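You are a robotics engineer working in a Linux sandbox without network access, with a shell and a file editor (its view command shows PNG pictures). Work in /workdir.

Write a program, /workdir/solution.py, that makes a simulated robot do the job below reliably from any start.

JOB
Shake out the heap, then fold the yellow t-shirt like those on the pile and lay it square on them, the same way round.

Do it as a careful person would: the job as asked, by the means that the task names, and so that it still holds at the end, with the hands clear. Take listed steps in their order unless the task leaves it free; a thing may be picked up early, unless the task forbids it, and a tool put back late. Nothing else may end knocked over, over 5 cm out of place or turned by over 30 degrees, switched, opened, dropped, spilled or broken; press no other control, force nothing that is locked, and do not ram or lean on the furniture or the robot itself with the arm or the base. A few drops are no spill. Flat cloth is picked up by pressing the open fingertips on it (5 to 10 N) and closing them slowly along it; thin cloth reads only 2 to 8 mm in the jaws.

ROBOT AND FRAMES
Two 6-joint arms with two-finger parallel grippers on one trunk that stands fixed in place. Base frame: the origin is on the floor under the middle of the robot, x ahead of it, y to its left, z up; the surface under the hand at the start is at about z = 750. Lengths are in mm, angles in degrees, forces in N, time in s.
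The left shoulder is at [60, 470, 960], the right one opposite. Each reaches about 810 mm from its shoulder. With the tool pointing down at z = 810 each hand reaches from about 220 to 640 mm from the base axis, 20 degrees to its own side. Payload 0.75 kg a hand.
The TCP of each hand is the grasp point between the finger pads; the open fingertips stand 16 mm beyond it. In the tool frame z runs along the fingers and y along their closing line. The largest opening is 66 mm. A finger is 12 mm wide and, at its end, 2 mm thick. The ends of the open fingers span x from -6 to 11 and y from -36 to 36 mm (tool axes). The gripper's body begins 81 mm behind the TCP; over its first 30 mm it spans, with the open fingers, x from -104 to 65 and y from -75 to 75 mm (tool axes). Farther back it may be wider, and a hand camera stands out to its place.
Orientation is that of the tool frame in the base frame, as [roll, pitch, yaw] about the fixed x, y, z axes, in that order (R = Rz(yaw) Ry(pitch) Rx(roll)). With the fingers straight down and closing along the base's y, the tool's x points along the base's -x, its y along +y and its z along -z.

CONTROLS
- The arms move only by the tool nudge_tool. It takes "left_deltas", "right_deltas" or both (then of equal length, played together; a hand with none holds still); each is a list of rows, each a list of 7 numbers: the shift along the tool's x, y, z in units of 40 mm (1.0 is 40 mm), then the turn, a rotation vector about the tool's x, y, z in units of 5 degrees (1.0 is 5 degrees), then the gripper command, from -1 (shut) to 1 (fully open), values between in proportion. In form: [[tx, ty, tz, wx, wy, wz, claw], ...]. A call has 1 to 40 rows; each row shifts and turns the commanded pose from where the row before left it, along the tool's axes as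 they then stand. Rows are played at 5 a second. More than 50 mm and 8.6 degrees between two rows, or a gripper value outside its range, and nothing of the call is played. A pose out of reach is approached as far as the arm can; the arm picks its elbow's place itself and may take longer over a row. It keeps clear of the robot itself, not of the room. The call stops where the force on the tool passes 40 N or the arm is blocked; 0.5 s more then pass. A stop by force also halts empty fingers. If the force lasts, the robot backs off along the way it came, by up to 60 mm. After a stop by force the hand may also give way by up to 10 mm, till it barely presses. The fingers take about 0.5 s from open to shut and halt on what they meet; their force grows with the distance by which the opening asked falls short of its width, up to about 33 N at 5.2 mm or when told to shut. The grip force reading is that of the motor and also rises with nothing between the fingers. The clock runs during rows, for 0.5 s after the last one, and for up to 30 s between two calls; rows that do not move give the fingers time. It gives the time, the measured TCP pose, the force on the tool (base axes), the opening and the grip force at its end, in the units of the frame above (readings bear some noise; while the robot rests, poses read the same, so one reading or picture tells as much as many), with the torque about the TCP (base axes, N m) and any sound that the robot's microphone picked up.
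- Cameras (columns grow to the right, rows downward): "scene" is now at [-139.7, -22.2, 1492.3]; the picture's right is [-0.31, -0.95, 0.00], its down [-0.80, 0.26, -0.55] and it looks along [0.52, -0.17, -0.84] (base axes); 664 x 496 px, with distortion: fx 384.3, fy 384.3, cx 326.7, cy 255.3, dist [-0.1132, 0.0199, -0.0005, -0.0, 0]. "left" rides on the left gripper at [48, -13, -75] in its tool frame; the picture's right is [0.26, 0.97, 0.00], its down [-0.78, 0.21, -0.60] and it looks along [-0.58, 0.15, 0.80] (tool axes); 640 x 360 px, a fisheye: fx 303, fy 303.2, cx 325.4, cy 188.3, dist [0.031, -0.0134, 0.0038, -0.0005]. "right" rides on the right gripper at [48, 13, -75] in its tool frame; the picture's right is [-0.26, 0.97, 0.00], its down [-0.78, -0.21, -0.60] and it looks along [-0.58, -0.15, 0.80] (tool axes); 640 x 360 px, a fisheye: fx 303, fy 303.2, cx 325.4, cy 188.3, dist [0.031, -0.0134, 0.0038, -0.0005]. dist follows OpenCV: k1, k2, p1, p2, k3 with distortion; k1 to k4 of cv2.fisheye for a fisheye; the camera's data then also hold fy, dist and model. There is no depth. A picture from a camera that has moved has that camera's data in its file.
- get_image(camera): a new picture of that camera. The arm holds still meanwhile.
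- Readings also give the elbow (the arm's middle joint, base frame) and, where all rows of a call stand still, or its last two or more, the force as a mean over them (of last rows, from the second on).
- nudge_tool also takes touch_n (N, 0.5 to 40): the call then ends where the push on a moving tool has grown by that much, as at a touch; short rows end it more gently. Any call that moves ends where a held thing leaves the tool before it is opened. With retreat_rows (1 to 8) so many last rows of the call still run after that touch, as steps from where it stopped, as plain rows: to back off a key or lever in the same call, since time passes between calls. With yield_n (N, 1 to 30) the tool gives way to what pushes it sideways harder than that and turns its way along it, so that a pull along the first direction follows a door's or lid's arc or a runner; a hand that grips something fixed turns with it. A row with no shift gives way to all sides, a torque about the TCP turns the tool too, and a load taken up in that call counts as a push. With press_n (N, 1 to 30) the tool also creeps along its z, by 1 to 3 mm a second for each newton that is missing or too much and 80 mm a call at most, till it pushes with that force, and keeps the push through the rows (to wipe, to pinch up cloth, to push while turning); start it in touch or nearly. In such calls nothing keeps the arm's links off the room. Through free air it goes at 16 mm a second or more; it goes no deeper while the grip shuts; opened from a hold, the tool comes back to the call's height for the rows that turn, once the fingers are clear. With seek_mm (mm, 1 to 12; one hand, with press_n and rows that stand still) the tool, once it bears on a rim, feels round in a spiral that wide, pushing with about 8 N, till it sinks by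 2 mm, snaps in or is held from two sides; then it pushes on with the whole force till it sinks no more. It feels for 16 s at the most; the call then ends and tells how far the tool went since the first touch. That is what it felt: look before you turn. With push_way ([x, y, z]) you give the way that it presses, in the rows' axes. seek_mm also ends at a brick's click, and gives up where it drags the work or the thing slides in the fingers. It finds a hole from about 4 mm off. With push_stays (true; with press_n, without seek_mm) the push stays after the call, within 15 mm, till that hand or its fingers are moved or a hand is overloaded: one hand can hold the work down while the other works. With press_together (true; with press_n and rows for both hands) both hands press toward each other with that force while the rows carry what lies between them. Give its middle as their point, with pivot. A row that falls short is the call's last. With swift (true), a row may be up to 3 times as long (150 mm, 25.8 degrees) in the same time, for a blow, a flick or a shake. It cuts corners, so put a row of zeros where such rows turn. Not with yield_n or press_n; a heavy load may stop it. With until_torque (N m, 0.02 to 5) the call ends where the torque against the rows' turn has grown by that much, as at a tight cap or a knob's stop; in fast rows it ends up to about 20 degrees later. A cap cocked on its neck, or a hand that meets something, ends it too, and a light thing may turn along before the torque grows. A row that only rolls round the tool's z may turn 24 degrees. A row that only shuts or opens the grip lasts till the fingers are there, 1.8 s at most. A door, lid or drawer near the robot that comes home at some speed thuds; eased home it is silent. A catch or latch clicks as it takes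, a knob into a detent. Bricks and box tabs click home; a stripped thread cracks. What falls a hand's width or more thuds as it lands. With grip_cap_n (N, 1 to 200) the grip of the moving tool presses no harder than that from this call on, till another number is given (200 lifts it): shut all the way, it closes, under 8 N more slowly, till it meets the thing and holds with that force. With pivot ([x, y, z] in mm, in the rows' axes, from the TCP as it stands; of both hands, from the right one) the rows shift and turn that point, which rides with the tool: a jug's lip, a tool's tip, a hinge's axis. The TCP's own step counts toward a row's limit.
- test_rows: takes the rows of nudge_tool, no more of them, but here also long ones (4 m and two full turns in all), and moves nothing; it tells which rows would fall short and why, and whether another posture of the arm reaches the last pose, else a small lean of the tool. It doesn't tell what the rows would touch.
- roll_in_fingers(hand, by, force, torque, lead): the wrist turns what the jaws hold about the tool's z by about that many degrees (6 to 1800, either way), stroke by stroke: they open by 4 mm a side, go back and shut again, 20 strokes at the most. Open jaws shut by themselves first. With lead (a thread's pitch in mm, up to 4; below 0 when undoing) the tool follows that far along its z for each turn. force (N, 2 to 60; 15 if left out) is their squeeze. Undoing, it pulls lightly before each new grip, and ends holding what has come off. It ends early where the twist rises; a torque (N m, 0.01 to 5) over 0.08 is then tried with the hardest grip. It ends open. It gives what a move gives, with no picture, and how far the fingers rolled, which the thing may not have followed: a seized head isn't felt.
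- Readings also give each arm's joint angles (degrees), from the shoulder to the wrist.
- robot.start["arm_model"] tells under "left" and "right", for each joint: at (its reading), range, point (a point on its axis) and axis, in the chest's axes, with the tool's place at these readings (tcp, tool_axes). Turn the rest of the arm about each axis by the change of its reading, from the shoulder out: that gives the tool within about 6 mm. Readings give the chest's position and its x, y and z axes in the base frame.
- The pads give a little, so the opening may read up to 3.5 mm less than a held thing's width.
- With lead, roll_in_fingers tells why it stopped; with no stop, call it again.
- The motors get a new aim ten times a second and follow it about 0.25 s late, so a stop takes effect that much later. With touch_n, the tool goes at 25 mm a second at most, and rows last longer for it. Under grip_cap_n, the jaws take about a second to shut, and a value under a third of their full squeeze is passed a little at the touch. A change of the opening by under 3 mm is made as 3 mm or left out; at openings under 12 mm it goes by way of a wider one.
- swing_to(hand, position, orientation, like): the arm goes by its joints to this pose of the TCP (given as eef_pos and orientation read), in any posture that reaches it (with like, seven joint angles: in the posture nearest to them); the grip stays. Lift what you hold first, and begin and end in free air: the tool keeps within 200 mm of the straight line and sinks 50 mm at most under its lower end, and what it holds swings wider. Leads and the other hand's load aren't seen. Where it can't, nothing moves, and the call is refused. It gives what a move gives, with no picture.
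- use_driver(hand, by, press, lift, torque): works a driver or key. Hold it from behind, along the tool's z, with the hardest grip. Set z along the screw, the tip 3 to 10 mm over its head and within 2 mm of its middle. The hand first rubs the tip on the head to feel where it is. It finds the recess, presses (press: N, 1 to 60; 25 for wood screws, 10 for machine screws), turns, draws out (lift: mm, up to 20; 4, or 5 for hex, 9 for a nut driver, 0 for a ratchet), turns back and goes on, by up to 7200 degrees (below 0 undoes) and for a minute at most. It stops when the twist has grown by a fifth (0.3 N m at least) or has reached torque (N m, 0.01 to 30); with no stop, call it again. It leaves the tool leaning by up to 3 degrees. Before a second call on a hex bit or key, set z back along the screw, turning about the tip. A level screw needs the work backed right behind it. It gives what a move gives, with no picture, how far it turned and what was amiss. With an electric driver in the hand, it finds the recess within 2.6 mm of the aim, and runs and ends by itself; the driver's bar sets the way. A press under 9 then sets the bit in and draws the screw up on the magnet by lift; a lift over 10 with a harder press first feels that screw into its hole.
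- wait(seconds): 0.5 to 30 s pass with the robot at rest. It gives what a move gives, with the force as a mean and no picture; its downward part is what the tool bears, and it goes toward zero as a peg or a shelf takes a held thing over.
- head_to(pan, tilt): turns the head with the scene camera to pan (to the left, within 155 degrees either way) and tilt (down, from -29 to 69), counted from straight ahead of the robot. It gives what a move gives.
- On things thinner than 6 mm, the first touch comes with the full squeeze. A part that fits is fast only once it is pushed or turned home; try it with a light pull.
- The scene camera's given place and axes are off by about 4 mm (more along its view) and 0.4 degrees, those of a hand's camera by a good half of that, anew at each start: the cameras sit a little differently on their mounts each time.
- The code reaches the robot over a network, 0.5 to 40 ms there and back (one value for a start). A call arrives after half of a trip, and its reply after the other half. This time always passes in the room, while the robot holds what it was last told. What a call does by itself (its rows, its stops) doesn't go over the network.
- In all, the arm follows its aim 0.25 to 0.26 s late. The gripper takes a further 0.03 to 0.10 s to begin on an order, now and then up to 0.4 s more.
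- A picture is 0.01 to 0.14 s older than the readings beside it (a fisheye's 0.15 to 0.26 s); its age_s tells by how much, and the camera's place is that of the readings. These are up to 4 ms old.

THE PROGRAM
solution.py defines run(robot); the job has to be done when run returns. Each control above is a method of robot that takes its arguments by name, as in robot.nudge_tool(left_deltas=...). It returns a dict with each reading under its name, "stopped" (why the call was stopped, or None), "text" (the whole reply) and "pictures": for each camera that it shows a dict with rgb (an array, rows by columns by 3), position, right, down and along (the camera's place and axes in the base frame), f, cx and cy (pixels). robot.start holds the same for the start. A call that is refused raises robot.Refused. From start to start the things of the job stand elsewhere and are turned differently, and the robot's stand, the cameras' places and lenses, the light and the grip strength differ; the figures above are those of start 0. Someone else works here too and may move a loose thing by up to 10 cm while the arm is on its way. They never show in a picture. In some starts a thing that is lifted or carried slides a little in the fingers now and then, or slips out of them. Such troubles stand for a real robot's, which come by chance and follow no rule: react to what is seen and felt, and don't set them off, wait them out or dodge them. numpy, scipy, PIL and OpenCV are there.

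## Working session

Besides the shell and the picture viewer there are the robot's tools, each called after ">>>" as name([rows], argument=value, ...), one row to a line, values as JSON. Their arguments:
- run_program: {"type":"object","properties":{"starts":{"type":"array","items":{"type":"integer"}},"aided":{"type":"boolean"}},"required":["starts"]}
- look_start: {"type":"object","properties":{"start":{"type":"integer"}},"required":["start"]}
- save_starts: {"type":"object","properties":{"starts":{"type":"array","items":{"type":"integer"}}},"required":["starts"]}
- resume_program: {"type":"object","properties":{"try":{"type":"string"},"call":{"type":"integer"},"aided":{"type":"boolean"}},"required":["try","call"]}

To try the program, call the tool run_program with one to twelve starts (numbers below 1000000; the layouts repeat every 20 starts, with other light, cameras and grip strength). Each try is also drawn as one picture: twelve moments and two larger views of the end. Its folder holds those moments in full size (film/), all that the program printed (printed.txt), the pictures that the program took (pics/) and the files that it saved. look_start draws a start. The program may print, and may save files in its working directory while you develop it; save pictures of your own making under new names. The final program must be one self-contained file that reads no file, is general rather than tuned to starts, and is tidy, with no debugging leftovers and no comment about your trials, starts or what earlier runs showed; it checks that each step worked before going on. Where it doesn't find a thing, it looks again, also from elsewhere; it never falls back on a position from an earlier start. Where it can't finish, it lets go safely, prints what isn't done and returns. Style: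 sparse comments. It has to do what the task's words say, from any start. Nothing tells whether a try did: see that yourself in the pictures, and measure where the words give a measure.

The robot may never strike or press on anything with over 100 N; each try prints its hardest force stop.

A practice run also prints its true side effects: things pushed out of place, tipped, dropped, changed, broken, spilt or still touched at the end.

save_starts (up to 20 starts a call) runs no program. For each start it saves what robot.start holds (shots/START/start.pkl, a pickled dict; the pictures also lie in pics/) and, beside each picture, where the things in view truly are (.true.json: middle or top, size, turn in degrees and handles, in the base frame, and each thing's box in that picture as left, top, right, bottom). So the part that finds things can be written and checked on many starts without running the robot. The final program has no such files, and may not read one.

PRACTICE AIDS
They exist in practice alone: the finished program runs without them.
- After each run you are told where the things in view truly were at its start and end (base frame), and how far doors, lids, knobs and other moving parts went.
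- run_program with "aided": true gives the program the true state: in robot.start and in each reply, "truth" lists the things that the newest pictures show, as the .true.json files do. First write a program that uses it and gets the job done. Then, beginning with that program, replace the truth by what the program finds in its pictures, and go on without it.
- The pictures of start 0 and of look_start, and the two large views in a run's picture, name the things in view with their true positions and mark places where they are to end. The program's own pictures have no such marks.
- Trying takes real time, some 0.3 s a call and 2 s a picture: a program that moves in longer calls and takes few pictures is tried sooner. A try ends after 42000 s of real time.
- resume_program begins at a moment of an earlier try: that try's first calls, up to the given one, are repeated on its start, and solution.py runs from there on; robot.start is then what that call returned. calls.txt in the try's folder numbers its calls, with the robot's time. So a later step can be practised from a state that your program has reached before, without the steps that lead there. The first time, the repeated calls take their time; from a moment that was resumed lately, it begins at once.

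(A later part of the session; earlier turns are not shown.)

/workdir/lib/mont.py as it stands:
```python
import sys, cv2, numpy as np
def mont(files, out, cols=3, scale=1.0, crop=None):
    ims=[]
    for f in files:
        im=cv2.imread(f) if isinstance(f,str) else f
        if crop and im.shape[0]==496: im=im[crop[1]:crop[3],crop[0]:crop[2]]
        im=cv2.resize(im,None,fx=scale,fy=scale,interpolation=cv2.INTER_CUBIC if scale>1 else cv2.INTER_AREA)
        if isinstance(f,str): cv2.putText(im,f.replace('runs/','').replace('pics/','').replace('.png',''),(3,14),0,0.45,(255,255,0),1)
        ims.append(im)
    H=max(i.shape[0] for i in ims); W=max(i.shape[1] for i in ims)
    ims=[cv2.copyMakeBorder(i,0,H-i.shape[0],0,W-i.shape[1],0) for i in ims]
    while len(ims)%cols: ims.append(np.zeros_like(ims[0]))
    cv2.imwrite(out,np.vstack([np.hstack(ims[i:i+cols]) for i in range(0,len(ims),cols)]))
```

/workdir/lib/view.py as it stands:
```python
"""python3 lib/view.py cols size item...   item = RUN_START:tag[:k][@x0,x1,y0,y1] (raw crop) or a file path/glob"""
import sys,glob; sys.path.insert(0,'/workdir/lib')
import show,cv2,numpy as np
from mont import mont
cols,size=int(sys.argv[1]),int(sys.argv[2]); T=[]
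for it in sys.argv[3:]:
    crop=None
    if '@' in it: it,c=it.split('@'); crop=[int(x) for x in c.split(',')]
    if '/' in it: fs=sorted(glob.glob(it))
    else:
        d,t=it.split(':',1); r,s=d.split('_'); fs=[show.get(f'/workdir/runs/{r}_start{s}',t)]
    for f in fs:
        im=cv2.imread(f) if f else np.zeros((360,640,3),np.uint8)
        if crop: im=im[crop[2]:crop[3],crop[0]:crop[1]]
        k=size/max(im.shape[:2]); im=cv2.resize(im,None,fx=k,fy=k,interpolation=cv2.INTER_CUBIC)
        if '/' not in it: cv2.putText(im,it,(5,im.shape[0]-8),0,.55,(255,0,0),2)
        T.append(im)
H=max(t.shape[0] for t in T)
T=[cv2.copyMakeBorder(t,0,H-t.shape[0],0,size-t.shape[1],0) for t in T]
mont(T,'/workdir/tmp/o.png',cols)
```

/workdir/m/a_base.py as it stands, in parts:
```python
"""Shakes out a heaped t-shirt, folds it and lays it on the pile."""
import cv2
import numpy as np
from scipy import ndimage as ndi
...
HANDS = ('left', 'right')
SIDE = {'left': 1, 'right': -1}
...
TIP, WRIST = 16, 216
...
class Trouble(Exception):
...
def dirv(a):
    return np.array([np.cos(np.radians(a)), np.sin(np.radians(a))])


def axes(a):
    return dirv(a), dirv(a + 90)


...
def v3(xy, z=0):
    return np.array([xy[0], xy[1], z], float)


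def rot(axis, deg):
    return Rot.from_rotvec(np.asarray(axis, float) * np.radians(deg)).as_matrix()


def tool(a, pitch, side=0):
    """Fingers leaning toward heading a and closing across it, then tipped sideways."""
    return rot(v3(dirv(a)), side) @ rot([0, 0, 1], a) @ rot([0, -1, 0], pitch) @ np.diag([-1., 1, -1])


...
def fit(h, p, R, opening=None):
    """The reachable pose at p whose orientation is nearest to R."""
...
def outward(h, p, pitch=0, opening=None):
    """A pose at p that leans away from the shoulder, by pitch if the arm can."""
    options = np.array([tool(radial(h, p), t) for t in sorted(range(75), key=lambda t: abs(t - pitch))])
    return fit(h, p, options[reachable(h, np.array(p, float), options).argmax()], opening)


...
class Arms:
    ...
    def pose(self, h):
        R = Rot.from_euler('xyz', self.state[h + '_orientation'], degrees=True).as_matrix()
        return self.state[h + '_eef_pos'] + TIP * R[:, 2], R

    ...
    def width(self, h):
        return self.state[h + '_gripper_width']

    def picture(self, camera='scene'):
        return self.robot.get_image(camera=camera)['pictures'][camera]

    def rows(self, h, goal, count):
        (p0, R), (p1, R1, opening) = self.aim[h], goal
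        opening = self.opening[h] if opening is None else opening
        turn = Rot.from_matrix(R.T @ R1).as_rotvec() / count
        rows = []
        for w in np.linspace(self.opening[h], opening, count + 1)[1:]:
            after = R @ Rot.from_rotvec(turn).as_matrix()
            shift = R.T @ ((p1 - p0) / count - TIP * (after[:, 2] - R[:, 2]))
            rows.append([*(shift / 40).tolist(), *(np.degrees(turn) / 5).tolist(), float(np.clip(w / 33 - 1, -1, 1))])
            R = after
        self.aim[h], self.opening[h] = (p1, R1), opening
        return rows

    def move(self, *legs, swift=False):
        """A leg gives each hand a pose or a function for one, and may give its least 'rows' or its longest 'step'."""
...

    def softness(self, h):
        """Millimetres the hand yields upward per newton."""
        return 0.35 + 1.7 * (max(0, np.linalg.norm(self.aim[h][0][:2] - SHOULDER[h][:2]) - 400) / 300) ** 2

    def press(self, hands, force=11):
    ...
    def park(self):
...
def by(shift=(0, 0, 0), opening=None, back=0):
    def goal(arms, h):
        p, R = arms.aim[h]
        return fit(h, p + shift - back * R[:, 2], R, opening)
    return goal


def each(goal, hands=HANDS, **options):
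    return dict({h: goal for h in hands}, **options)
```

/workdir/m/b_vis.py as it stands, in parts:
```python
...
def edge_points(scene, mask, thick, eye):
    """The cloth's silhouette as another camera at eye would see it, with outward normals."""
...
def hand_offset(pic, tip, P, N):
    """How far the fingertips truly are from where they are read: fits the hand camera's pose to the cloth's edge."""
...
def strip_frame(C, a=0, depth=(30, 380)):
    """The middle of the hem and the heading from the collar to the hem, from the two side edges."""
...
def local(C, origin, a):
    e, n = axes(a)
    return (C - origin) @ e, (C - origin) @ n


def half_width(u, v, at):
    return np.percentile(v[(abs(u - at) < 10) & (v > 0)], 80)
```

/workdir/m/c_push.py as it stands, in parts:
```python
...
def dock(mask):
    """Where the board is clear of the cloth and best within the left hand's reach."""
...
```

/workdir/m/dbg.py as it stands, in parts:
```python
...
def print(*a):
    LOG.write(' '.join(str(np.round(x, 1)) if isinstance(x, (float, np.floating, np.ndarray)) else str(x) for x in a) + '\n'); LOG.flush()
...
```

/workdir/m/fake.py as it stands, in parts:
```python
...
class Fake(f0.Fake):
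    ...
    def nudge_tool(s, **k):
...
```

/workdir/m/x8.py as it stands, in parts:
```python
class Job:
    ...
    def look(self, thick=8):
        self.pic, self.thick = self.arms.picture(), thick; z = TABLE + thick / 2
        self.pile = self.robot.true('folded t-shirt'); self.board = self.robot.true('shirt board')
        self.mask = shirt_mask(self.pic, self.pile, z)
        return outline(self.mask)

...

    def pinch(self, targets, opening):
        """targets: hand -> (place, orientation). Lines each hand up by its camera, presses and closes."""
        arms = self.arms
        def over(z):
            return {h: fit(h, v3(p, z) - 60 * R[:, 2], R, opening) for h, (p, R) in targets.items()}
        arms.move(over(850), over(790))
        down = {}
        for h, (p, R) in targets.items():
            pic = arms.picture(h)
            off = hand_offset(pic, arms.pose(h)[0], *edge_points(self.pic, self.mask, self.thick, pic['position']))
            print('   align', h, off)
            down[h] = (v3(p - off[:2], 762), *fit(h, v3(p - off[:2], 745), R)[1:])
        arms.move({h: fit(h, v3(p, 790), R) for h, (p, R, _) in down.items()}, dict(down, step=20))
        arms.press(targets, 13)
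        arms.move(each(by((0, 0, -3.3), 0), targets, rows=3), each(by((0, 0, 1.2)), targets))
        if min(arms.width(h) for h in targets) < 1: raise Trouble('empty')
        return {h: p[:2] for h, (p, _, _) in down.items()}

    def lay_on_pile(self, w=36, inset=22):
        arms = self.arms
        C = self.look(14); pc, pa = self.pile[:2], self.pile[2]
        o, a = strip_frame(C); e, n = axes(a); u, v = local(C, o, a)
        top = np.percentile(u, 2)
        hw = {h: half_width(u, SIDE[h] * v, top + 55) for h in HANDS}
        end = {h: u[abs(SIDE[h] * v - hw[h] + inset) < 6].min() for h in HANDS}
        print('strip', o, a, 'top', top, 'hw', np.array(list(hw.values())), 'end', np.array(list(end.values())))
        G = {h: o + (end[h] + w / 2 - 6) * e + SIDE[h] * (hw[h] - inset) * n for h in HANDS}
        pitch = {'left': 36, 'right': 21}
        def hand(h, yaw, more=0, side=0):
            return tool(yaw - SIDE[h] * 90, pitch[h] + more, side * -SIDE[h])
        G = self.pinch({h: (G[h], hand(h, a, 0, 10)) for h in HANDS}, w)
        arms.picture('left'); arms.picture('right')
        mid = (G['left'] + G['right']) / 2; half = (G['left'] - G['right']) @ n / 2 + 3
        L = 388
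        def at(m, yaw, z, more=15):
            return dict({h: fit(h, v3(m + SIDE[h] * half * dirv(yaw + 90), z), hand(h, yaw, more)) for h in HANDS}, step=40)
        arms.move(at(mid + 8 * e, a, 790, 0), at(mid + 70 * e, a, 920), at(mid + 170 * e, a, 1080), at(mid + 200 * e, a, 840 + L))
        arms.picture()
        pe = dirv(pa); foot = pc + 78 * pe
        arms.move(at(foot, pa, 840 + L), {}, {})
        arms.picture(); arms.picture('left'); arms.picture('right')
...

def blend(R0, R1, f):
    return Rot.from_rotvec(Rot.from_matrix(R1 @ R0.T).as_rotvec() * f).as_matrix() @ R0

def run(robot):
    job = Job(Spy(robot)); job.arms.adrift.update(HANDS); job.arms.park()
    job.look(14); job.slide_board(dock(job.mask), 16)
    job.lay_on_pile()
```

View /workdir/tmp/o.png

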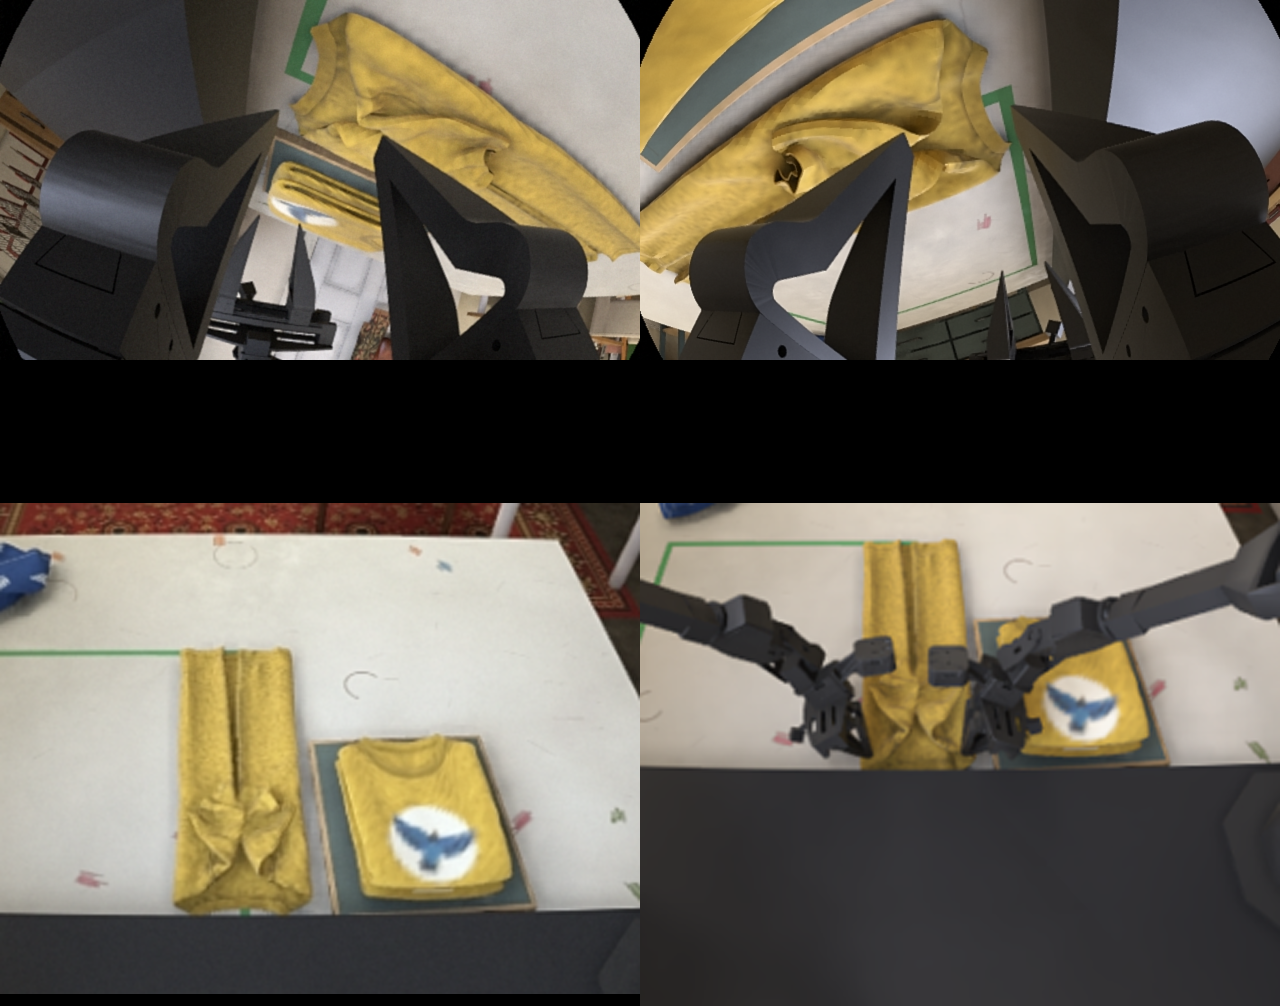

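```bash
cd /workdir; python3 - <<'E'
s=open('m/x8.py').read()
i=s.index('    def pinch'); j=s.index('def blend')
new='''    def pinch(self, targets, opening):
        """targets: hand -> (place, orientation). Lines each hand up by its camera, presses and closes."""
        arms = self.arms
        def over(z):
            return {h: fit(h, v3(p, z) - 60 * R[:, 2], R, opening) for h, (p, R) in targets.items()}
        arms.move(over(850), over(790))
        down, slope = {}, {}
        for h, (p, R) in targets.items():
            pic = arms.picture(h)
            off = hand_offset(pic, arms.pose(h)[0], *edge_points(self.pic, self.mask, self.thick, pic['position']))
            print('   align', h, off)
            R = fit(h, v3(p - off[:2], 748), R)[1]
            slope[h] = abs(R[2, 1]) / 2
            down[h] = v3(p - off[:2], 758 + slope[h] * opening), R, None
        arms.move({h: (p + [0, 0, 28], R, None) for h, (p, R, _) in down.items()}, dict(down, step=20))
        for before, after in ((opening, 16), (16, 0)):
            arms.press(targets, 12)
            arms.move(dict({h: by((0, 0, -1.5 - slope[h] * (before - after)), after) for h in targets}, rows=1 + (before - after) // 16))
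        if min(arms.width(h) for h in targets) < 1: raise Trouble('empty')
        return {h: p[:2] for h, (p, _, _) in down.items()}

    def lay_on_pile(self, w=54, inset=18):
        arms = self.arms
        C = self.look(14); pc, pa = self.pile[:2], self.pile[2]
        o, a = strip_frame(C); e, n = axes(a); u, v = local(C, o, a)
        top = np.percentile(u, 2)
        hw = {h: half_width(u, SIDE[h] * v, top + 40) for h in HANDS}
        print('strip', o, a, 'top', top, 'hw', np.array(list(hw.values())))
        G = {h: o + (top + 32) * e + SIDE[h] * (hw[h] - inset) * n for h in HANDS}
        def hand(h, yaw, tilt, roll):
            return tool(yaw - SIDE[h] * 90, tilt) @ rot([0, 0, 1], SIDE[h] * (roll - 90))
        G = self.pinch({h: (G[h], hand(h, a, {'left': 26, 'right': 19}[h], 0)) for h in HANDS}, w)
        arms.picture('left'); arms.picture('right')
        mid = (G['left'] + G['right']) / 2; half = (G['left'] - G['right']) @ n / 2 + 2
        L = 396
        def at(m, yaw, z, tilt, roll):
            return dict({h: fit(h, v3(m + SIDE[h] * half * dirv(yaw + 90), z), hand(h, yaw, tilt, roll)) for h in HANDS}, step=40)
        arms.move(at(mid + 8 * e, a, 790, 26, 5), at(mid + 70 * e, a, 920, 45, 40), at(mid + 170 * e, a, 1080, 60, 70), at(mid + 200 * e, a, 840 + L, 65, 90))
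        arms.picture()
        pe = dirv(pa); foot = pc + 78 * pe
        arms.move(at(foot, pa, 840 + L, 65, 90), {}, {})
        arms.picture(); arms.picture('left'); arms.picture('right')
        arms.move(at(foot - 4 * pe, pa, 806 + L, 65, 90), at(foot - 45 * pe, pa, 778 + L, 65, 90), at(pc - 112 * pe, pa, 804 + L - 180, 60, 90))
        arms.picture()
        R = 192
        arms.move(*[at(pc + (-108 + R * np.sin(np.radians(t))) * pe, pa, 824 + R * np.cos(np.radians(t)), 60 - t / 9, 90 + t) for t in (20, 40, 60, 78, 90)])
        arms.picture(); arms.picture('left'); arms.picture('right')
        pn = dirv(pa + 90)
        arms.move(each(by((0, 0, 5), 22), rows=2), dict({h: by(v3(SIDE[h] * 42 * pn, 4)) for h in HANDS}, step=16), each(by((0, 0, 60), back=30)))
        arms.park()
        arms.picture()
        for h in HANDS:
            p = v3(pc + SIDE[h] * 130 * dirv(pa + 90), 900)
            arms.move({h: outward(h, p, 30, 66)}, swift=True); arms.picture(h); arms.park()

'''
s=s[:i]+new+s[j:]
s=s.replace("dock(job.mask), 16)","dock(job.mask), 26)")
open('m/x8.py','w').write(s)
E
cat m/a_base.py m/b_vis.py m/c_push.py m/dbg.py m/x8.py > solution.py; python3 m/dry8.py 650 -10 0 3; grep -A60 "^strip" tmp/log.txt | grep -v "^#\|TEXT"; python3 -c "
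import solution as s, numpy as np
for h in s.HANDS:
  for roll in (0,90,180): print(h,roll,np.round(s.tool(-s.SIDE[h]*90,30) @ s.rot([0, 0, 1], s.SIDE[h] * (roll - 90)),2)[:,0])"; rm -f log.txt
```

```text
  stroke right 14 [ 419. -434.   29.] -> [ 359. -241.] 6
['lay_on_pile:551', 'run:567'] {'right short': (166, (13, [451, -316, 834], [0, 31, 107, 58, 64, -175]))}
['lay_on_pile:554', 'run:567'] {'right short': (168, (4, [455, -358, 843], [-6, 31, 106, 54, 69, -175]))}
['park:173', 'lay_on_pile:555'] {'right short': (82, (0, [434, -397, 938], [-12, 12, 113, 52, 71, -175]))}
3 time 47
strip [650. -10.] -0.0 top -426.0 hw [88. 88.]
    l [256, 86, 844] lag [0, 0, 0] F [0, 0, 0] w 54.0 q [30, 29, 32]
    r [256, -100, 847] lag [0, 0, 0] F [0, 0, 0] w 54.0 q [18, 36, 44]
   align left [0. 0. 0. 0. 0. 0.]
   align right [0. 0. 0. 0. 0. 0.]
    l [256, 60, 770] lag [0, 0, 0] F [0, 0, 0] w 54.0 q [42, 20, 20]
    r [256, -80, 767] lag [0, 0, 0] F [0, 0, 0] w 54.0 q [24, 25, 38]
    l [256, 60, 765] lag [0, 0, 0] F [0, 0, 0] w 54.0 q [43, 20, 19]
    r [256, -80, 763] lag [0, 0, 0] F [0, 0, 0] w 54.0 q [25, 24, 37]
    l [256, 60, 761] lag [0, 0, 0] F [0, 0, 0] w 54.0 q [45, 19, 18]
    r [256, -80, 759] lag [0, 0, 0] F [0, 0, 0] w 54.0 q [25, 24, 37]
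    l [256, 60, 756] lag [0, 0, 0] F [0, 0, 2] w 54.0 q [46, 19, 16]
    r [256, -80, 754] lag [0, 0, 0] F [0, 0, 8] w 54.0 q [26, 23, 36]
    l [256, 60, 752] lag [0, 0, 0] F [0, 0, 15] w 54.0 q [48, 18, 15]
    r [256, -80, 752] lag [0, 0, 0] F [0, 0, 14] w 54.0 q [26, 23, 35]
    l [256, 60, 742] lag [0, 0, 0] F [0, 0, 45] w 16.0 q [51, 17, 11]
    r [256, -80, 745] lag [0, 0, 0] F [0, 0, 37] w 16.0 q [27, 22, 34]
    l [256, 60, 737] lag [0, 0, 0] F [0, 0, 60] w 3 q [53, 17, 9]
    r [256, -80, 741] lag [0, 0, 0] F [0, 0, 49] w 3 q [28, 21, 33]
    l [456, 62, 1236] lag [0, 0, 0] F [0, 0, 0] w 3 q [55, 76, -57]
    r [456, -82, 1236] lag [0, 0, 0] F [0, 0, 0] w 3 q [57, 77, -60]
    T [[392, -28, 762], [416, -27, 751], [502, -63, 751], [343, 70, 766]] [448.0, 31.0, 752.0] 0.2 850.0
    l [429, -161, 1236] lag [0, 0, 0] F [0, 0, 0] w 3 q [86, 33, -82]
    r [443, -305, 1236] lag [0, 0, 0] F [0, 0, 0] w 3 q [68, 105, -79]
    T [[392, -28, 762], [416, -27, 751], [502, -63, 751], [343, 70, 766]] [448.0, 31.0, 752.0] 0.2 850.0
    l [240, -180, 1020] lag [0, 0, 0] F [0, 0, 0] w 3 q [34, 22, -39]
    r [254, -323, 1020] lag [0, 0, 0] F [0, 0, 0] w 3 q [56, 90, -121]
    T [[392, -28, 762], [416, -27, 751], [502, -63, 751], [343, 70, 766]] [448.0, 31.0, 752.0] 0.2 850.0
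    l [435, -161, 824] lag [0, 0, 0] F [0, 0, 0] w 3 q [41, 38, -146]
    r [449, -304, 824] lag [0, 0, 0] F [0, 0, 0] w 3 q [58, 64, -175]
    T [[392, -28, 762], [416, -27, 751], [502, -63, 751], [343, 70, 766]] [448.0, 31.0, 752.0] 0.2 850.0
    l [429, -96, 912] lag [0, 0, 0] F [0, 0, 0] w 22.0 q [46, 38, -154]
    r [456, -369, 912] lag [0, 0, 0] F [0, 0, 0] w 22.0 q [49, 79, -175]
    l [290, 500, 1030] lag [0, 0, 0] F [0, 0, 0] w 46.0 q [0, 88, -17]
    r [290, -500, 1030] lag [0, 0, 0] F [0, 0, 0] w 46.0 q [0, 88, -17]
left 0 [-1. -0. -0.]
left 90 [-0.    0.87 -0.5 ]
left 180 [ 1.  0. -0.]
right 0 [-1.  0. -0.]
right 90 [-0.   -0.87 -0.5 ]
right 180 [ 1. -0. -0.]
```

```bash
cd /workdir; python3 - <<'E'
s=open('m/x8.py').read()
s=s.replace("rot([0, 0, 1], SIDE[h] * (roll - 90))","rot([0, 0, 1], -SIDE[h] * (roll + 90))")
s=s.replace("60 - t / 9, 90 + t)","60 - t / 9, 80 + t * .52)").replace("65, 90)","65, 75)").replace("60, 90))","60, 80))").replace("60, 70)","60, 60)")
open('m/x8.py','w').write(s)
E
cat m/a_base.py m/b_vis.py m/c_push.py m/dbg.py m/x8.py > solution.py; python3 m/dry8.py 650 -10 0 3; grep -A60 "^strip" tmp/log.txt | grep -v "^#\|TEXT" | tail -22; rm -f log.txt
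```

```text
  stroke right 14 [ 419. -434.   29.] -> [ 359. -241.] 6
3 time 46
    l [256, 60, 752] lag [0, 0, 0] F [0, 0, 15] w 54.0 q [48, 18, 15]
    r [256, -80, 752] lag [0, 0, 0] F [0, 0, 14] w 54.0 q [26, 23, 35]
    l [256, 60, 742] lag [0, 0, 0] F [0, 0, 45] w 16.0 q [51, 17, 11]
    r [256, -80, 745] lag [0, 0, 0] F [0, 0, 37] w 16.0 q [27, 22, 34]
    l [256, 60, 737] lag [0, 0, 0] F [0, 0, 60] w 3 q [53, 17, 9]
    r [256, -80, 741] lag [0, 0, 0] F [0, 0, 49] w 3 q [28, 21, 33]
    l [456, 62, 1236] lag [0, 0, 0] F [0, 0, 0] w 3 q [55, 76, 108]
    r [456, -82, 1236] lag [0, 0, 0] F [0, 0, 0] w 3 q [57, 77, 105]
    T [[392, -28, 762], [416, -27, 751], [502, -63, 751], [343, 70, 766]] [448.0, 31.0, 752.0] 0.2 850.0
    l [429, -161, 1236] lag [0, 0, 0] F [0, 0, 0] w 3 q [86, 33, 83]
    r [443, -305, 1236] lag [0, 0, 0] F [0, 0, 0] w 3 q [68, 105, 86]
    T [[392, -28, 762], [416, -27, 751], [502, -63, 751], [343, 70, 766]] [448.0, 31.0, 752.0] 0.2 850.0
    l [240, -180, 1020] lag [0, 0, 0] F [0, 0, 0] w 3 q [34, 22, 131]
    r [254, -323, 1020] lag [0, 0, 0] F [0, 0, 0] w 3 q [56, 90, 49]
    T [[392, -28, 762], [416, -27, 751], [502, -63, 751], [343, 70, 766]] [448.0, 31.0, 752.0] 0.2 850.0
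    l [435, -161, 824] lag [0, 0, 0] F [0, 0, 0] w 3 q [41, 38, 161]
    r [449, -304, 824] lag [0, 0, 0] F [0, 0, 0] w 3 q [58, 64, 84]
    T [[392, -28, 762], [416, -27, 751], [502, -63, 751], [343, 70, 766]] [448.0, 31.0, 752.0] 0.2 850.0
    l [429, -96, 912] lag [0, 0, 0] F [0, 0, 0] w 22.0 q [46, 38, 153]
    r [456, -369, 912] lag [0, 0, 0] F [0, 0, 0] w 22.0 q [49, 79, 92]
    l [290, 500, 1030] lag [0, 0, 0] F [0, 0, 0] w 46.0 q [0, 88, -17]
    r [290, -500, 1030] lag [0, 0, 0] F [0, 0, 0] w 46.0 q [0, 88, -17]
```

```bash
cd /workdir; python3 - <<'E'
s=open('m/x8.py').read()
s=s.replace("rot([0, 0, 1], -SIDE[h] * (roll + 90))","rot([0, 0, 1], -SIDE[h] * (roll + 90 + (h == 'right') * max(roll - 80, 0)))")
open('m/x8.py','w').write(s)
E
cat m/a_base.py m/b_vis.py m/c_push.py m/dbg.py m/x8.py > solution.py; python3 m/dry8.py 650 -10 0 3; rm -f log.txt
```

```text
  stroke right 14 [ 419. -434.   29.] -> [ 359. -241.] 6
3 time 47
```

>>> resume_program(try="008_start3", call=39, aided=true)

```text
start 3: the program crashed; ended at 96 s after 24 calls; force stops 0; side effects: pile board was pushed out of place; bird shirt is still touched; picture: runs/017_start3/film.png
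truly, at the start (base frame, mm): t-shirt middle [410.0, -9.0, 780.0], its own corners (two of the hem, then the upper outer ends) [[392.0, -28.0, 762.0], [416.0, -27.0, 751.0], [502.0, -63.0, 751.0], [343.0, 70.0, 766.0]], the middle of its top edge [448.0, 31.0, 752.0], 21% lying open; folded t-shirt middle [420.0, -435.0, 793.0], turned -60.0 degrees; folded t-shirt middle [420.0, -437.0, 772.0], turned -62.0 degrees; shirt board middle [419.0, -434.0, 756.0], turned -61.0 degrees
truly, at the end (base frame, mm): t-shirt middle [417.0, -20.0, 758.0], its own corners (two of the hem, then the upper outer ends) [[640.0, 2.0, 769.0], [636.0, -33.0, 767.0], [344.0, -89.0, 769.0], [344.0, 46.0, 773.0]], the middle of its top edge [224.0, -22.0, 752.0], 45% lying open; folded t-shirt middle [372.0, -237.0, 772.0], turned -88.0 degrees; shirt board middle [367.0, -239.0, 756.0], turned -87.0 degrees; folded t-shirt middle [368.0, -240.0, 793.0], turned -87.0 degrees
Traceback (most recent call last):
  File "solution.py", line 567, in run
    job.lay_on_pile()
    ~~~~~~~~~~~~~~~^^
  File "solution.py", line 537, in lay_on_pile
    G = self.pinch({h: (G[h], hand(h, a, {'left': 26, 'right': 19}[h], 0)) for h in HANDS}, w)
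  File "solution.py", line 523, in pinch
    arms.move(dict({h: by((0, 0, -1.5 - slope[h] * (before - after)), after) for h in targets}, rows=1 + (before - after) // 16))
    ~~~~~~~~~^^^^^^^^^^^^^^^^^^^^^^^^^^^^^^^^^^^^^^^^^^^^^^^^^^^^^^^^^^^^^^^^^^^^^^^^^^^^^^^^^^^^^^^^^^^^^^^^^^^^^^^^^^^^^^^^^^^^
  File "solution.py", line 149, in move
    raise Trouble(self.state['stopped'] or 'a move fell short')
<run_path>.Trouble: stopped in row 3 (right hand): the held thing left the tool; the commanded pose is now the measured one
```

```bash
cd /workdir; cat runs/017_start3/log.txt | tail -32; python3 lib/view.py 2 640 'runs/017_start3/pics/*_left.png' 'runs/017_start3/pics/*_right.png' 'runs/017_start3/film/11_*@200,480,160,380' 'runs/017_start3/film.png@640,1280,600,1000'
```

```text
    r [328, -409, 919] lag [-7, 0, -11] F [1, 0, -4] w 65.9 q [15, 66, 79]
#14 nudge_tool park<slide_board dt 2 08:55 clock 87.1 stop None
    l [287, 500, 1026] lag [-3, 0, -4] F [-2, 1, -1] w 45.9 q [0, 88, -18]
    r [288, -497, 1021] lag [-2, 3, -9] F [0, 1, -5] w 46.2 q [0, 87, -16]
#15 get_image look<slide_board.s dt 1 08:55 clock None stop None
    T [[640, 2, 769], [636, -33, 767], [343, -88, 769], [344, 46, 774]] [223.0, -19.0, 752.0] 0.5 789.0
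board [ 367. -239.    3.] goal [ 345. -240.    4.]
#16 get_image look<lay_on_pile.s dt 1 08:55 clock None stop None
    T [[640, 2, 769], [636, -33, 767], [343, -88, 769], [344, 46, 774]] [223.0, -19.0, 752.0] 0.5 789.0
strip [651.  -10.2] 1.0 top -431.5 hw [79.1 79. ]
#17 nudge_tool pinch<lay_on_pile dt 4 08:55 clock 90.1 stop None
    l [253, 72, 842] lag [3, 2, -2] F [0, -1, 3] w 54.8 q [27, 30, 38]
    r [252, -102, 845] lag [-1, -4, -2] F [-1, 2, 4] w 55.1 q [18, 37, 43]
#18 get_image pinch<lay_on_pile.l dt 2 08:55 clock None stop None
   align left [ 1.   6.   1.7 -3.7 -0.3  4.4]
#19 get_image pinch<lay_on_pile.r dt 1 08:55 clock None stop None
   align right [ 5.3  4.2  1.5  3.6 -0.1 -1.5]
#20 nudge_tool pinch<lay_on_pile dt 3 08:55 clock 91.5 stop None
    l [247, 46, 762] lag [-2, 8, -8] F [-2, 6, 5] w 54.8 q [36, 20, 30]
    r [246, -88, 762] lag [-1, -6, -5] F [-1, -1, 2] w 55.1 q [24, 25, 37]
#21 nudge_tool press<pinch<lay_on_pile dt 5 08:55 clock 92.2 stop None
    l [247, 45, 760] lag [-2, 8, -6] F [-2, 6, 8] w 55.1 q [37, 20, 29]
    r [246, -87, 761] lag [-1, -5, -2] F [-1, -2, 7] w 54.8 q [25, 24, 37]
#22 nudge_tool press<pinch<lay_on_pile dt 8 08:55 clock 92.9 stop None
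    l [247, 45, 760] lag [-2, 7, -3] F [-5, 10, 13] w 55.9 q [38, 20, 28]
    r [246, -86, 759] lag [-1, -4, -1] F [0, -2, 6] w 54.8 q [26, 24, 36]
#23 nudge_tool press<pinch<lay_on_pile dt 5 08:55 clock 93.7 stop None
    r [247, -86, 759] lag [-1, -3, 1] F [-3, -6, 13] w 55.1 q [26, 24, 36]
#24 nudge_tool pinch<lay_on_pile dt 22 08:55 clock 95.9 stop stopped in row 3 (right hand): the held thing left the tool; the commanded pose is now the measured one
    TEXT stopped in row 3 (right hand): the held thing left the tool; the commanded pose is now the measured one
    l [248, 46, 752] lag [-2, 8, -2] F [0, 2, 0] w 15.2 q [40, 19, 26]
    r [248, -90, 753] lag [0, -8, 2] F [-2, -2, 5] w 15.9 q [27, 23, 34]
```

View /workdir/tmp/o.png

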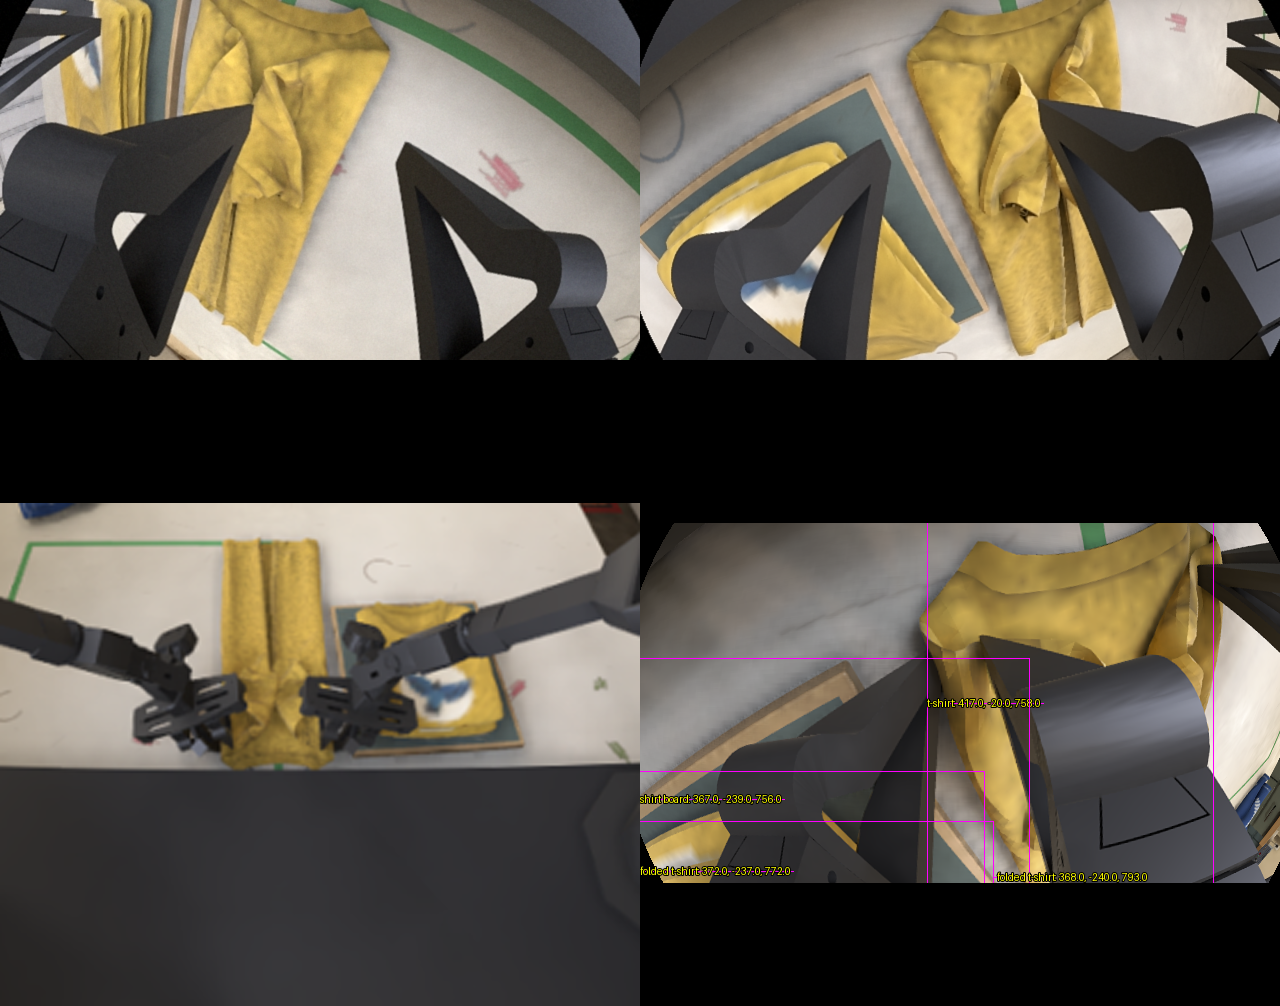

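```bash
cd /workdir; python3 - <<'E'
s=open('m/a_base.py').read()
i=s.index('    def rows(self'); j=s.index('    def softness')
new='''    def steps(self, h, goal, count):
        (p0, R0), (p1, R1, opening) = self.aim[h], goal
        w0, w1 = self.opening[h], self.opening[h] if opening is None else opening
        for k in np.arange(1, count + 1) / count:
            (p, R), after = self.aim[h], (p0 + k * (p1 - p0), blend(R0, R1, k))
            self.aim[h], self.opening[h] = after, w0 + k * (w1 - w0)
            shift = R.T @ (after[0] - p - TIP * (after[1][:, 2] - R[:, 2]))
            turn = np.degrees(Rot.from_matrix(R.T @ after[1]).as_rotvec())
            row = [*(shift / 40).tolist(), *(turn / 5).tolist(), float(np.clip(self.opening[h] / 33 - 1, -1, 1))]
            yield row, (*after, self.opening[h])

    def move(self, *legs, swift=False):
        """A leg gives each hand a pose or a function for one, and may give its least 'rows' or its longest 'step'."""
        used = [h for h in HANDS if any(h in leg for leg in legs)]
        holding = [h for h in used if self.holds(h)]
        plan, scale = {h: [] for h in used}, 3 if swift else 1
        for leg in legs:
            goals = {h: leg.get(h, (*self.aim[h], None)) for h in used}
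            goals = {h: g(self, h) if callable(g) else g for h, g in goals.items()}
            count = leg.get('rows', 1)
            for h, (p, R, _) in goals.items():
                p0, R0 = self.aim[h]
                way = np.linalg.norm(p - p0 - TIP * (R[:, 2] - R0[:, 2]))
                turn = np.degrees(Rot.from_matrix(R0.T @ R).magnitude())
                count = max(count, way / leg.get('step', 46 * scale), turn / (8.3 * scale))
            for h in used:
                plan[h] += self.steps(h, goals[h], int(np.ceil(count - 1e-6)))
        for i in range(0, len(plan[used[0]]), 40):
            rows = {h + '_deltas': [row for row, _ in plan[h][i:i + 40]] for h in used}
            self.state = self.robot.nudge_tool(swift=swift, **rows)
            stop = self.state['stopped'] or ('a move fell short' if 'out of reach' in self.state['text'] else '')
            if not stop:
                continue
            done = i + int((re.findall(r'in row (\\d+)', stop) or [1])[0]) - 1
            for h in used:
                self.aim[h], self.opening[h] = self.pose(h), plan[h][done][1][2]
            self.adrift.update(used)
            if 'left the tool' not in stop or any(self.opening[h] == 0 and not self.holds(h) for h in holding):
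                raise Trouble(stop)
            return self.move(*[{h: plan[h][k][1] for h in used} for k in range(done, len(plan[used[0]]))], swift=swift)

    def holds(self, h):
        return self.opening[h] == 0 and self.width(h) > 0.6

'''
s=s[:i]+new+s[j:]
s=s.replace("import cv2\n","import re\n\nimport cv2\n")
s=s.replace("def tool(a, pitch",'''def blend(R0, R1, f):
    return Rot.from_rotvec(Rot.from_matrix(R1 @ R0.T).as_rotvec() * f).as_matrix() @ R0


def tool(a, pitch''')
open('m/a_base.py','w').write(s)
s=open('m/x8.py').read()
i=s.index('def blend'); j=s.index('def run')
s=s[:i]+s[j:]
s=s.replace("-1.5 - slope[h] * (before - after))","-2.5 - slope[h] * (before - after))")
open('m/x8.py','w').write(s)
E
cat m/a_base.py m/b_vis.py m/c_push.py m/dbg.py m/x8.py > solution.py; python3 m/dry8.py 650 -10 0 3; rm -f log.txt
```

```text
  stroke right 14 [ 419. -434.   29.] -> [ 359. -241.] 6
3 time 47
```

>>> resume_program(try="008_start3", call=39, aided=true)

```text
start 3: the program crashed; ended at 103 s after 32 calls; force stops 0; side effects: pile board was pushed out of place; bird shirt is still touched; picture: runs/018_start3/film.png
truly, at the start (base frame, mm): t-shirt middle [410.0, -9.0, 780.0], its own corners (two of the hem, then the upper outer ends) [[392.0, -28.0, 762.0], [416.0, -27.0, 751.0], [502.0, -63.0, 751.0], [343.0, 70.0, 766.0]], the middle of its top edge [448.0, 31.0, 752.0], 21% lying open; folded t-shirt middle [420.0, -435.0, 793.0], turned -60.0 degrees; folded t-shirt middle [420.0, -437.0, 772.0], turned -62.0 degrees; shirt board middle [419.0, -434.0, 756.0], turned -61.0 degrees
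truly, at the end (base frame, mm): t-shirt middle [453.0, -14.0, 1063.0], its own corners (two of the hem, then the upper outer ends) [[490.0, 44.0, 843.0], [486.0, -77.0, 838.0], [474.0, -111.0, 1114.0], [492.0, 71.0, 1110.0]], the middle of its top edge [415.0, -14.0, 1232.0], 9% lying open
Traceback (most recent call last):
  File "solution.py", line 579, in run
    job.lay_on_pile()
    ~~~~~~~~~~~~~~~^^
  File "solution.py", line 561, in lay_on_pile
    arms.move(at(foot, pa, 840 + L, 65, 75), {}, {})
              ~~^^^^^^^^^^^^^^^^^^^^^^^^^^^
  File "solution.py", line 557, in at
    return dict({h: fit(h, v3(m + SIDE[h] * half * dirv(yaw + 90), z), hand(h, yaw, tilt, roll)) for h in HANDS}, step=40)
                    ~~~^^^^^^^^^^^^^^^^^^^^^^^^^^^^^^^^^^^^^^^^^^^^^^^^^^^^^^^^^^^^^^^^^^^^^^^^^
  File "solution.py", line 88, in fit
    raise Trouble('a place is out of reach')
<run_path>.Trouble: a place is out of reach
```

```bash
cd /workdir; cat runs/018_start3/log.txt | tail -32; python3 lib/view.py 2 640 "$(ls runs/018_start3/pics/*_left.png | tail -1)" "$(ls runs/018_start3/pics/*_right.png | tail -1)" "$(ls runs/018_start3/pics/*_scene.png | tail -1)@150,520,0,380" 'runs/018_start3/film.png@640,1280,600,1000'
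```

```text
#20 nudge_tool pinch<lay_on_pile dt 4 08:59 clock 91.5 stop None
    l [247, 46, 762] lag [-2, 8, -8] F [-2, 6, 5] w 54.8 q [36, 20, 30]
    r [246, -88, 762] lag [-1, -6, -5] F [-1, -1, 2] w 55.1 q [24, 25, 37]
#21 nudge_tool press<pinch<lay_on_pile dt 6 08:59 clock 92.2 stop None
    l [247, 45, 760] lag [-2, 8, -6] F [-2, 6, 8] w 55.1 q [37, 20, 29]
    r [246, -87, 761] lag [-1, -5, -2] F [-1, -2, 7] w 54.8 q [25, 24, 37]
#22 nudge_tool press<pinch<lay_on_pile dt 9 08:59 clock 92.9 stop None
    l [247, 45, 760] lag [-2, 7, -3] F [-5, 10, 13] w 55.9 q [38, 20, 28]
    r [246, -86, 759] lag [-1, -4, -1] F [0, -2, 6] w 54.8 q [26, 24, 36]
#23 nudge_tool press<pinch<lay_on_pile dt 6 08:59 clock 93.7 stop None
    r [247, -86, 759] lag [-1, -3, 1] F [-3, -6, 13] w 55.1 q [26, 24, 36]
#24 nudge_tool pinch<lay_on_pile dt 21 08:59 clock 95.6 stop stopped in row 3 (right hand): the held thing left the tool; the commanded pose is now the measured one
    TEXT stopped in row 3 (right hand): the held thing left the tool; the commanded pose is now the measured one
    l [248, 46, 752] lag [-2, 8, -1] F [0, 2, 1] w 15.2 q [41, 19, 25]
    r [248, -91, 753] lag [0, -8, 3] F [-2, -2, 6] w 14.4 q [27, 23, 34]
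#25 nudge_tool pinch<lay_on_pile dt 10 08:59 clock 96.6 stop None
    l [251, 41, 754] lag [2, 3, 1] F [-2, 4, 3] w 15.2 q [41, 18, 25]
    r [248, -90, 753] lag [0, -7, 3] F [-5, -17, 19] w 15.9 q [27, 23, 34]
#26 nudge_tool press<pinch<lay_on_pile dt 7 08:59 clock 97.3 stop None
    l [251, 40, 752] lag [1, 2, 3] F [-3, 7, 7] w 15.5 q [42, 18, 24]
#27 nudge_tool press<pinch<lay_on_pile dt 8 09:00 clock 98.0 stop None
    l [251, 40, 752] lag [1, 2, 6] F [-5, 11, 12] w 16.3 q [42, 18, 23]
#28 nudge_tool pinch<lay_on_pile dt 10 09:00 clock 98.9 stop None
    l [253, 34, 750] lag [3, -4, 10] F [-3, 5, 10] w 3.7 q [45, 17, 21]
    r [250, -82, 752] lag [3, 0, 7] F [-5, -12, 16] w 7.0 q [29, 21, 32]
#29 get_image lay_on_pile.l dt 1 09:00 clock None stop None
#30 get_image lay_on_pile.r dt 1 09:00 clock None stop None
#31 nudge_tool lay_on_pile dt 46 09:01 clock 102.8 stop None
    l [445, 46, 1233] lag [-2, 3, -3] F [-11, 6, -8] w 3.7 q [54, 72, 108]
    r [450, -81, 1235] lag [1, -1, -1] F [-12, -5, -8] w 3.0 q [58, 78, 104]
#32 get_image lay_on_pile.s dt 1 09:01 clock None stop None
    T [[490, 44, 843], [486, -77, 838], [474, -111, 1114], [492, 71, 1110]] [415.0, -14.0, 1232.0] 0.1 1270.0
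```

View /workdir/tmp/o.png

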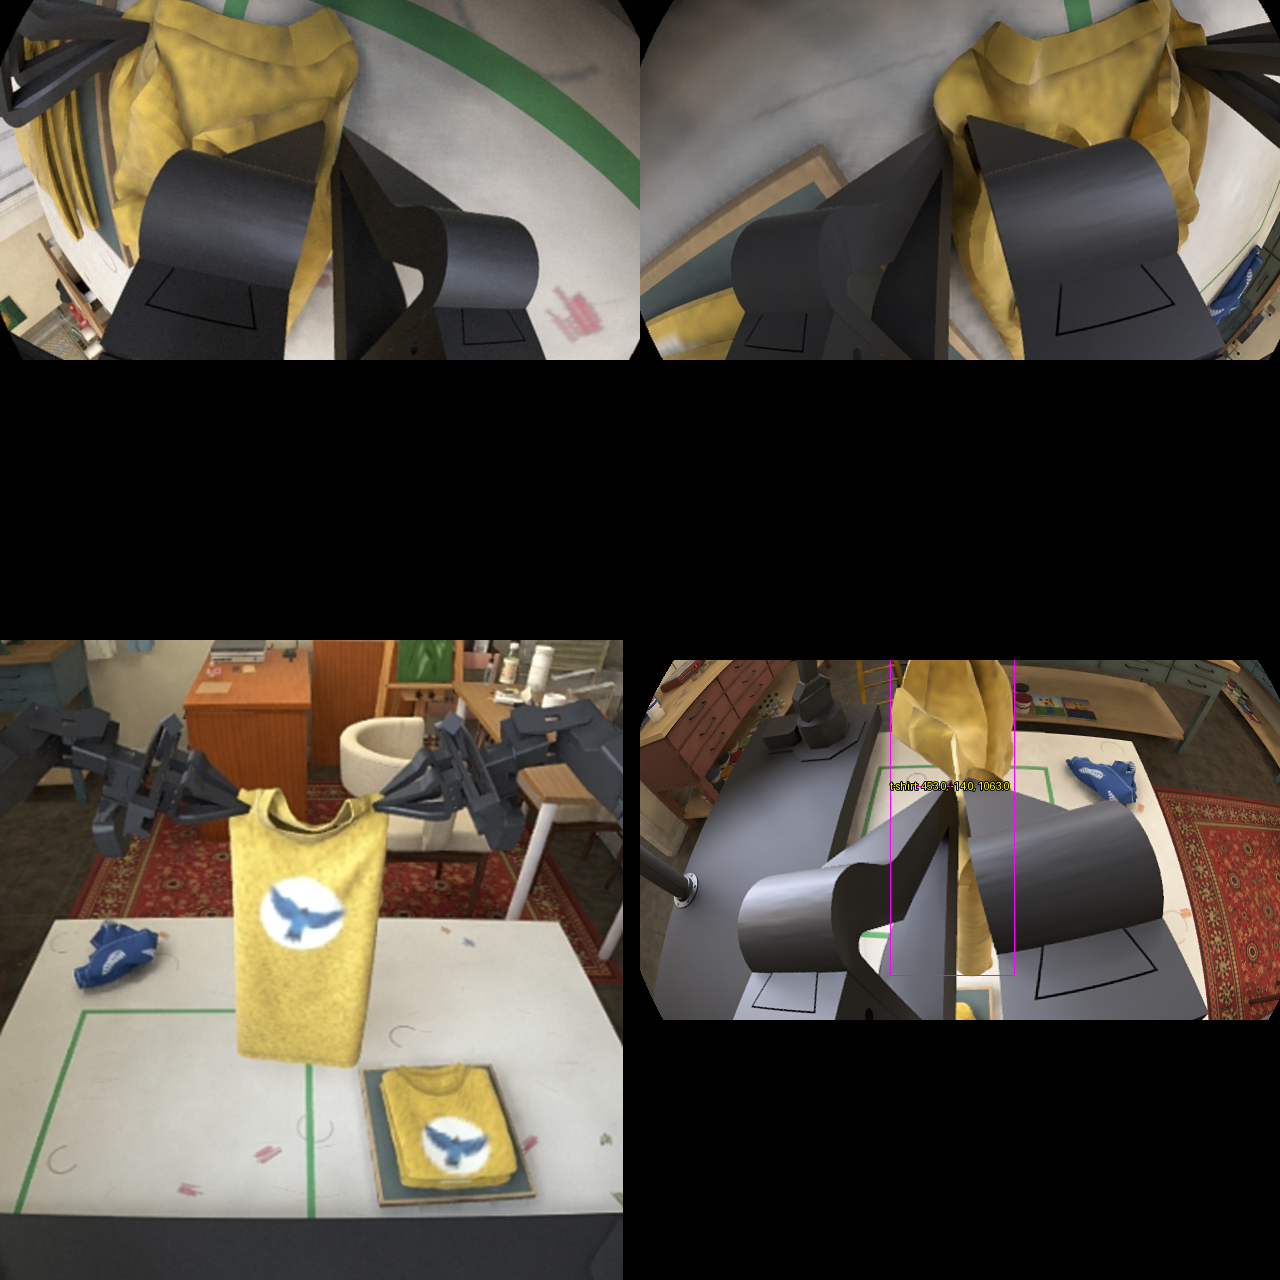

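```bash
cd /workdir; python3 - <<'E'
s=open('m/x8.py').read()
s=s.replace("840 + L","822 + L").replace("foot = pc + 78 * pe","foot = pc + 68 * pe").replace("L = 396","L = 394")
open('m/x8.py','w').write(s)
E
cat m/a_base.py m/b_vis.py m/c_push.py m/dbg.py m/x8.py > solution.py; python3 -c "
import solution as s, numpy as np
print(s.fit('left',[433,-176,1216],s.tool(-87,65))[1][:,2])"; rm -f log.txt
```

```text
[ 0.12629771 -0.97124151  0.20183861]
```

>>> resume_program(try="008_start3", call=39, aided=true)

```text
start 3: the program ran to its end; ended at 127 s after 53 calls; force stops 0; side effects: pile board was pushed out of place; picture: runs/019_start3/film.png
truly, at the start (base frame, mm): t-shirt middle [410.0, -9.0, 780.0], its own corners (two of the hem, then the upper outer ends) [[392.0, -28.0, 762.0], [416.0, -27.0, 751.0], [502.0, -63.0, 751.0], [343.0, 70.0, 766.0]], the middle of its top edge [448.0, 31.0, 752.0], 21% lying open; folded t-shirt middle [420.0, -435.0, 793.0], turned -60.0 degrees; folded t-shirt middle [420.0, -437.0, 772.0], turned -62.0 degrees; shirt board middle [419.0, -434.0, 756.0], turned -61.0 degrees
truly, at the end (base frame, mm): t-shirt middle [374.0, -245.0, 819.0], its own corners (two of the hem, then the upper outer ends) [[453.0, -211.0, 811.0], [444.0, -319.0, 809.0], [408.0, -301.0, 821.0], [391.0, -145.0, 815.0]], the middle of its top edge [487.0, -228.0, 799.0], 30% lying open; folded t-shirt middle [368.0, -240.0, 793.0], turned -87.0 degrees; folded t-shirt middle [372.0, -237.0, 772.0], turned -88.0 degrees; shirt board middle [367.0, -239.0, 756.0], turned -87.0 degrees
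```

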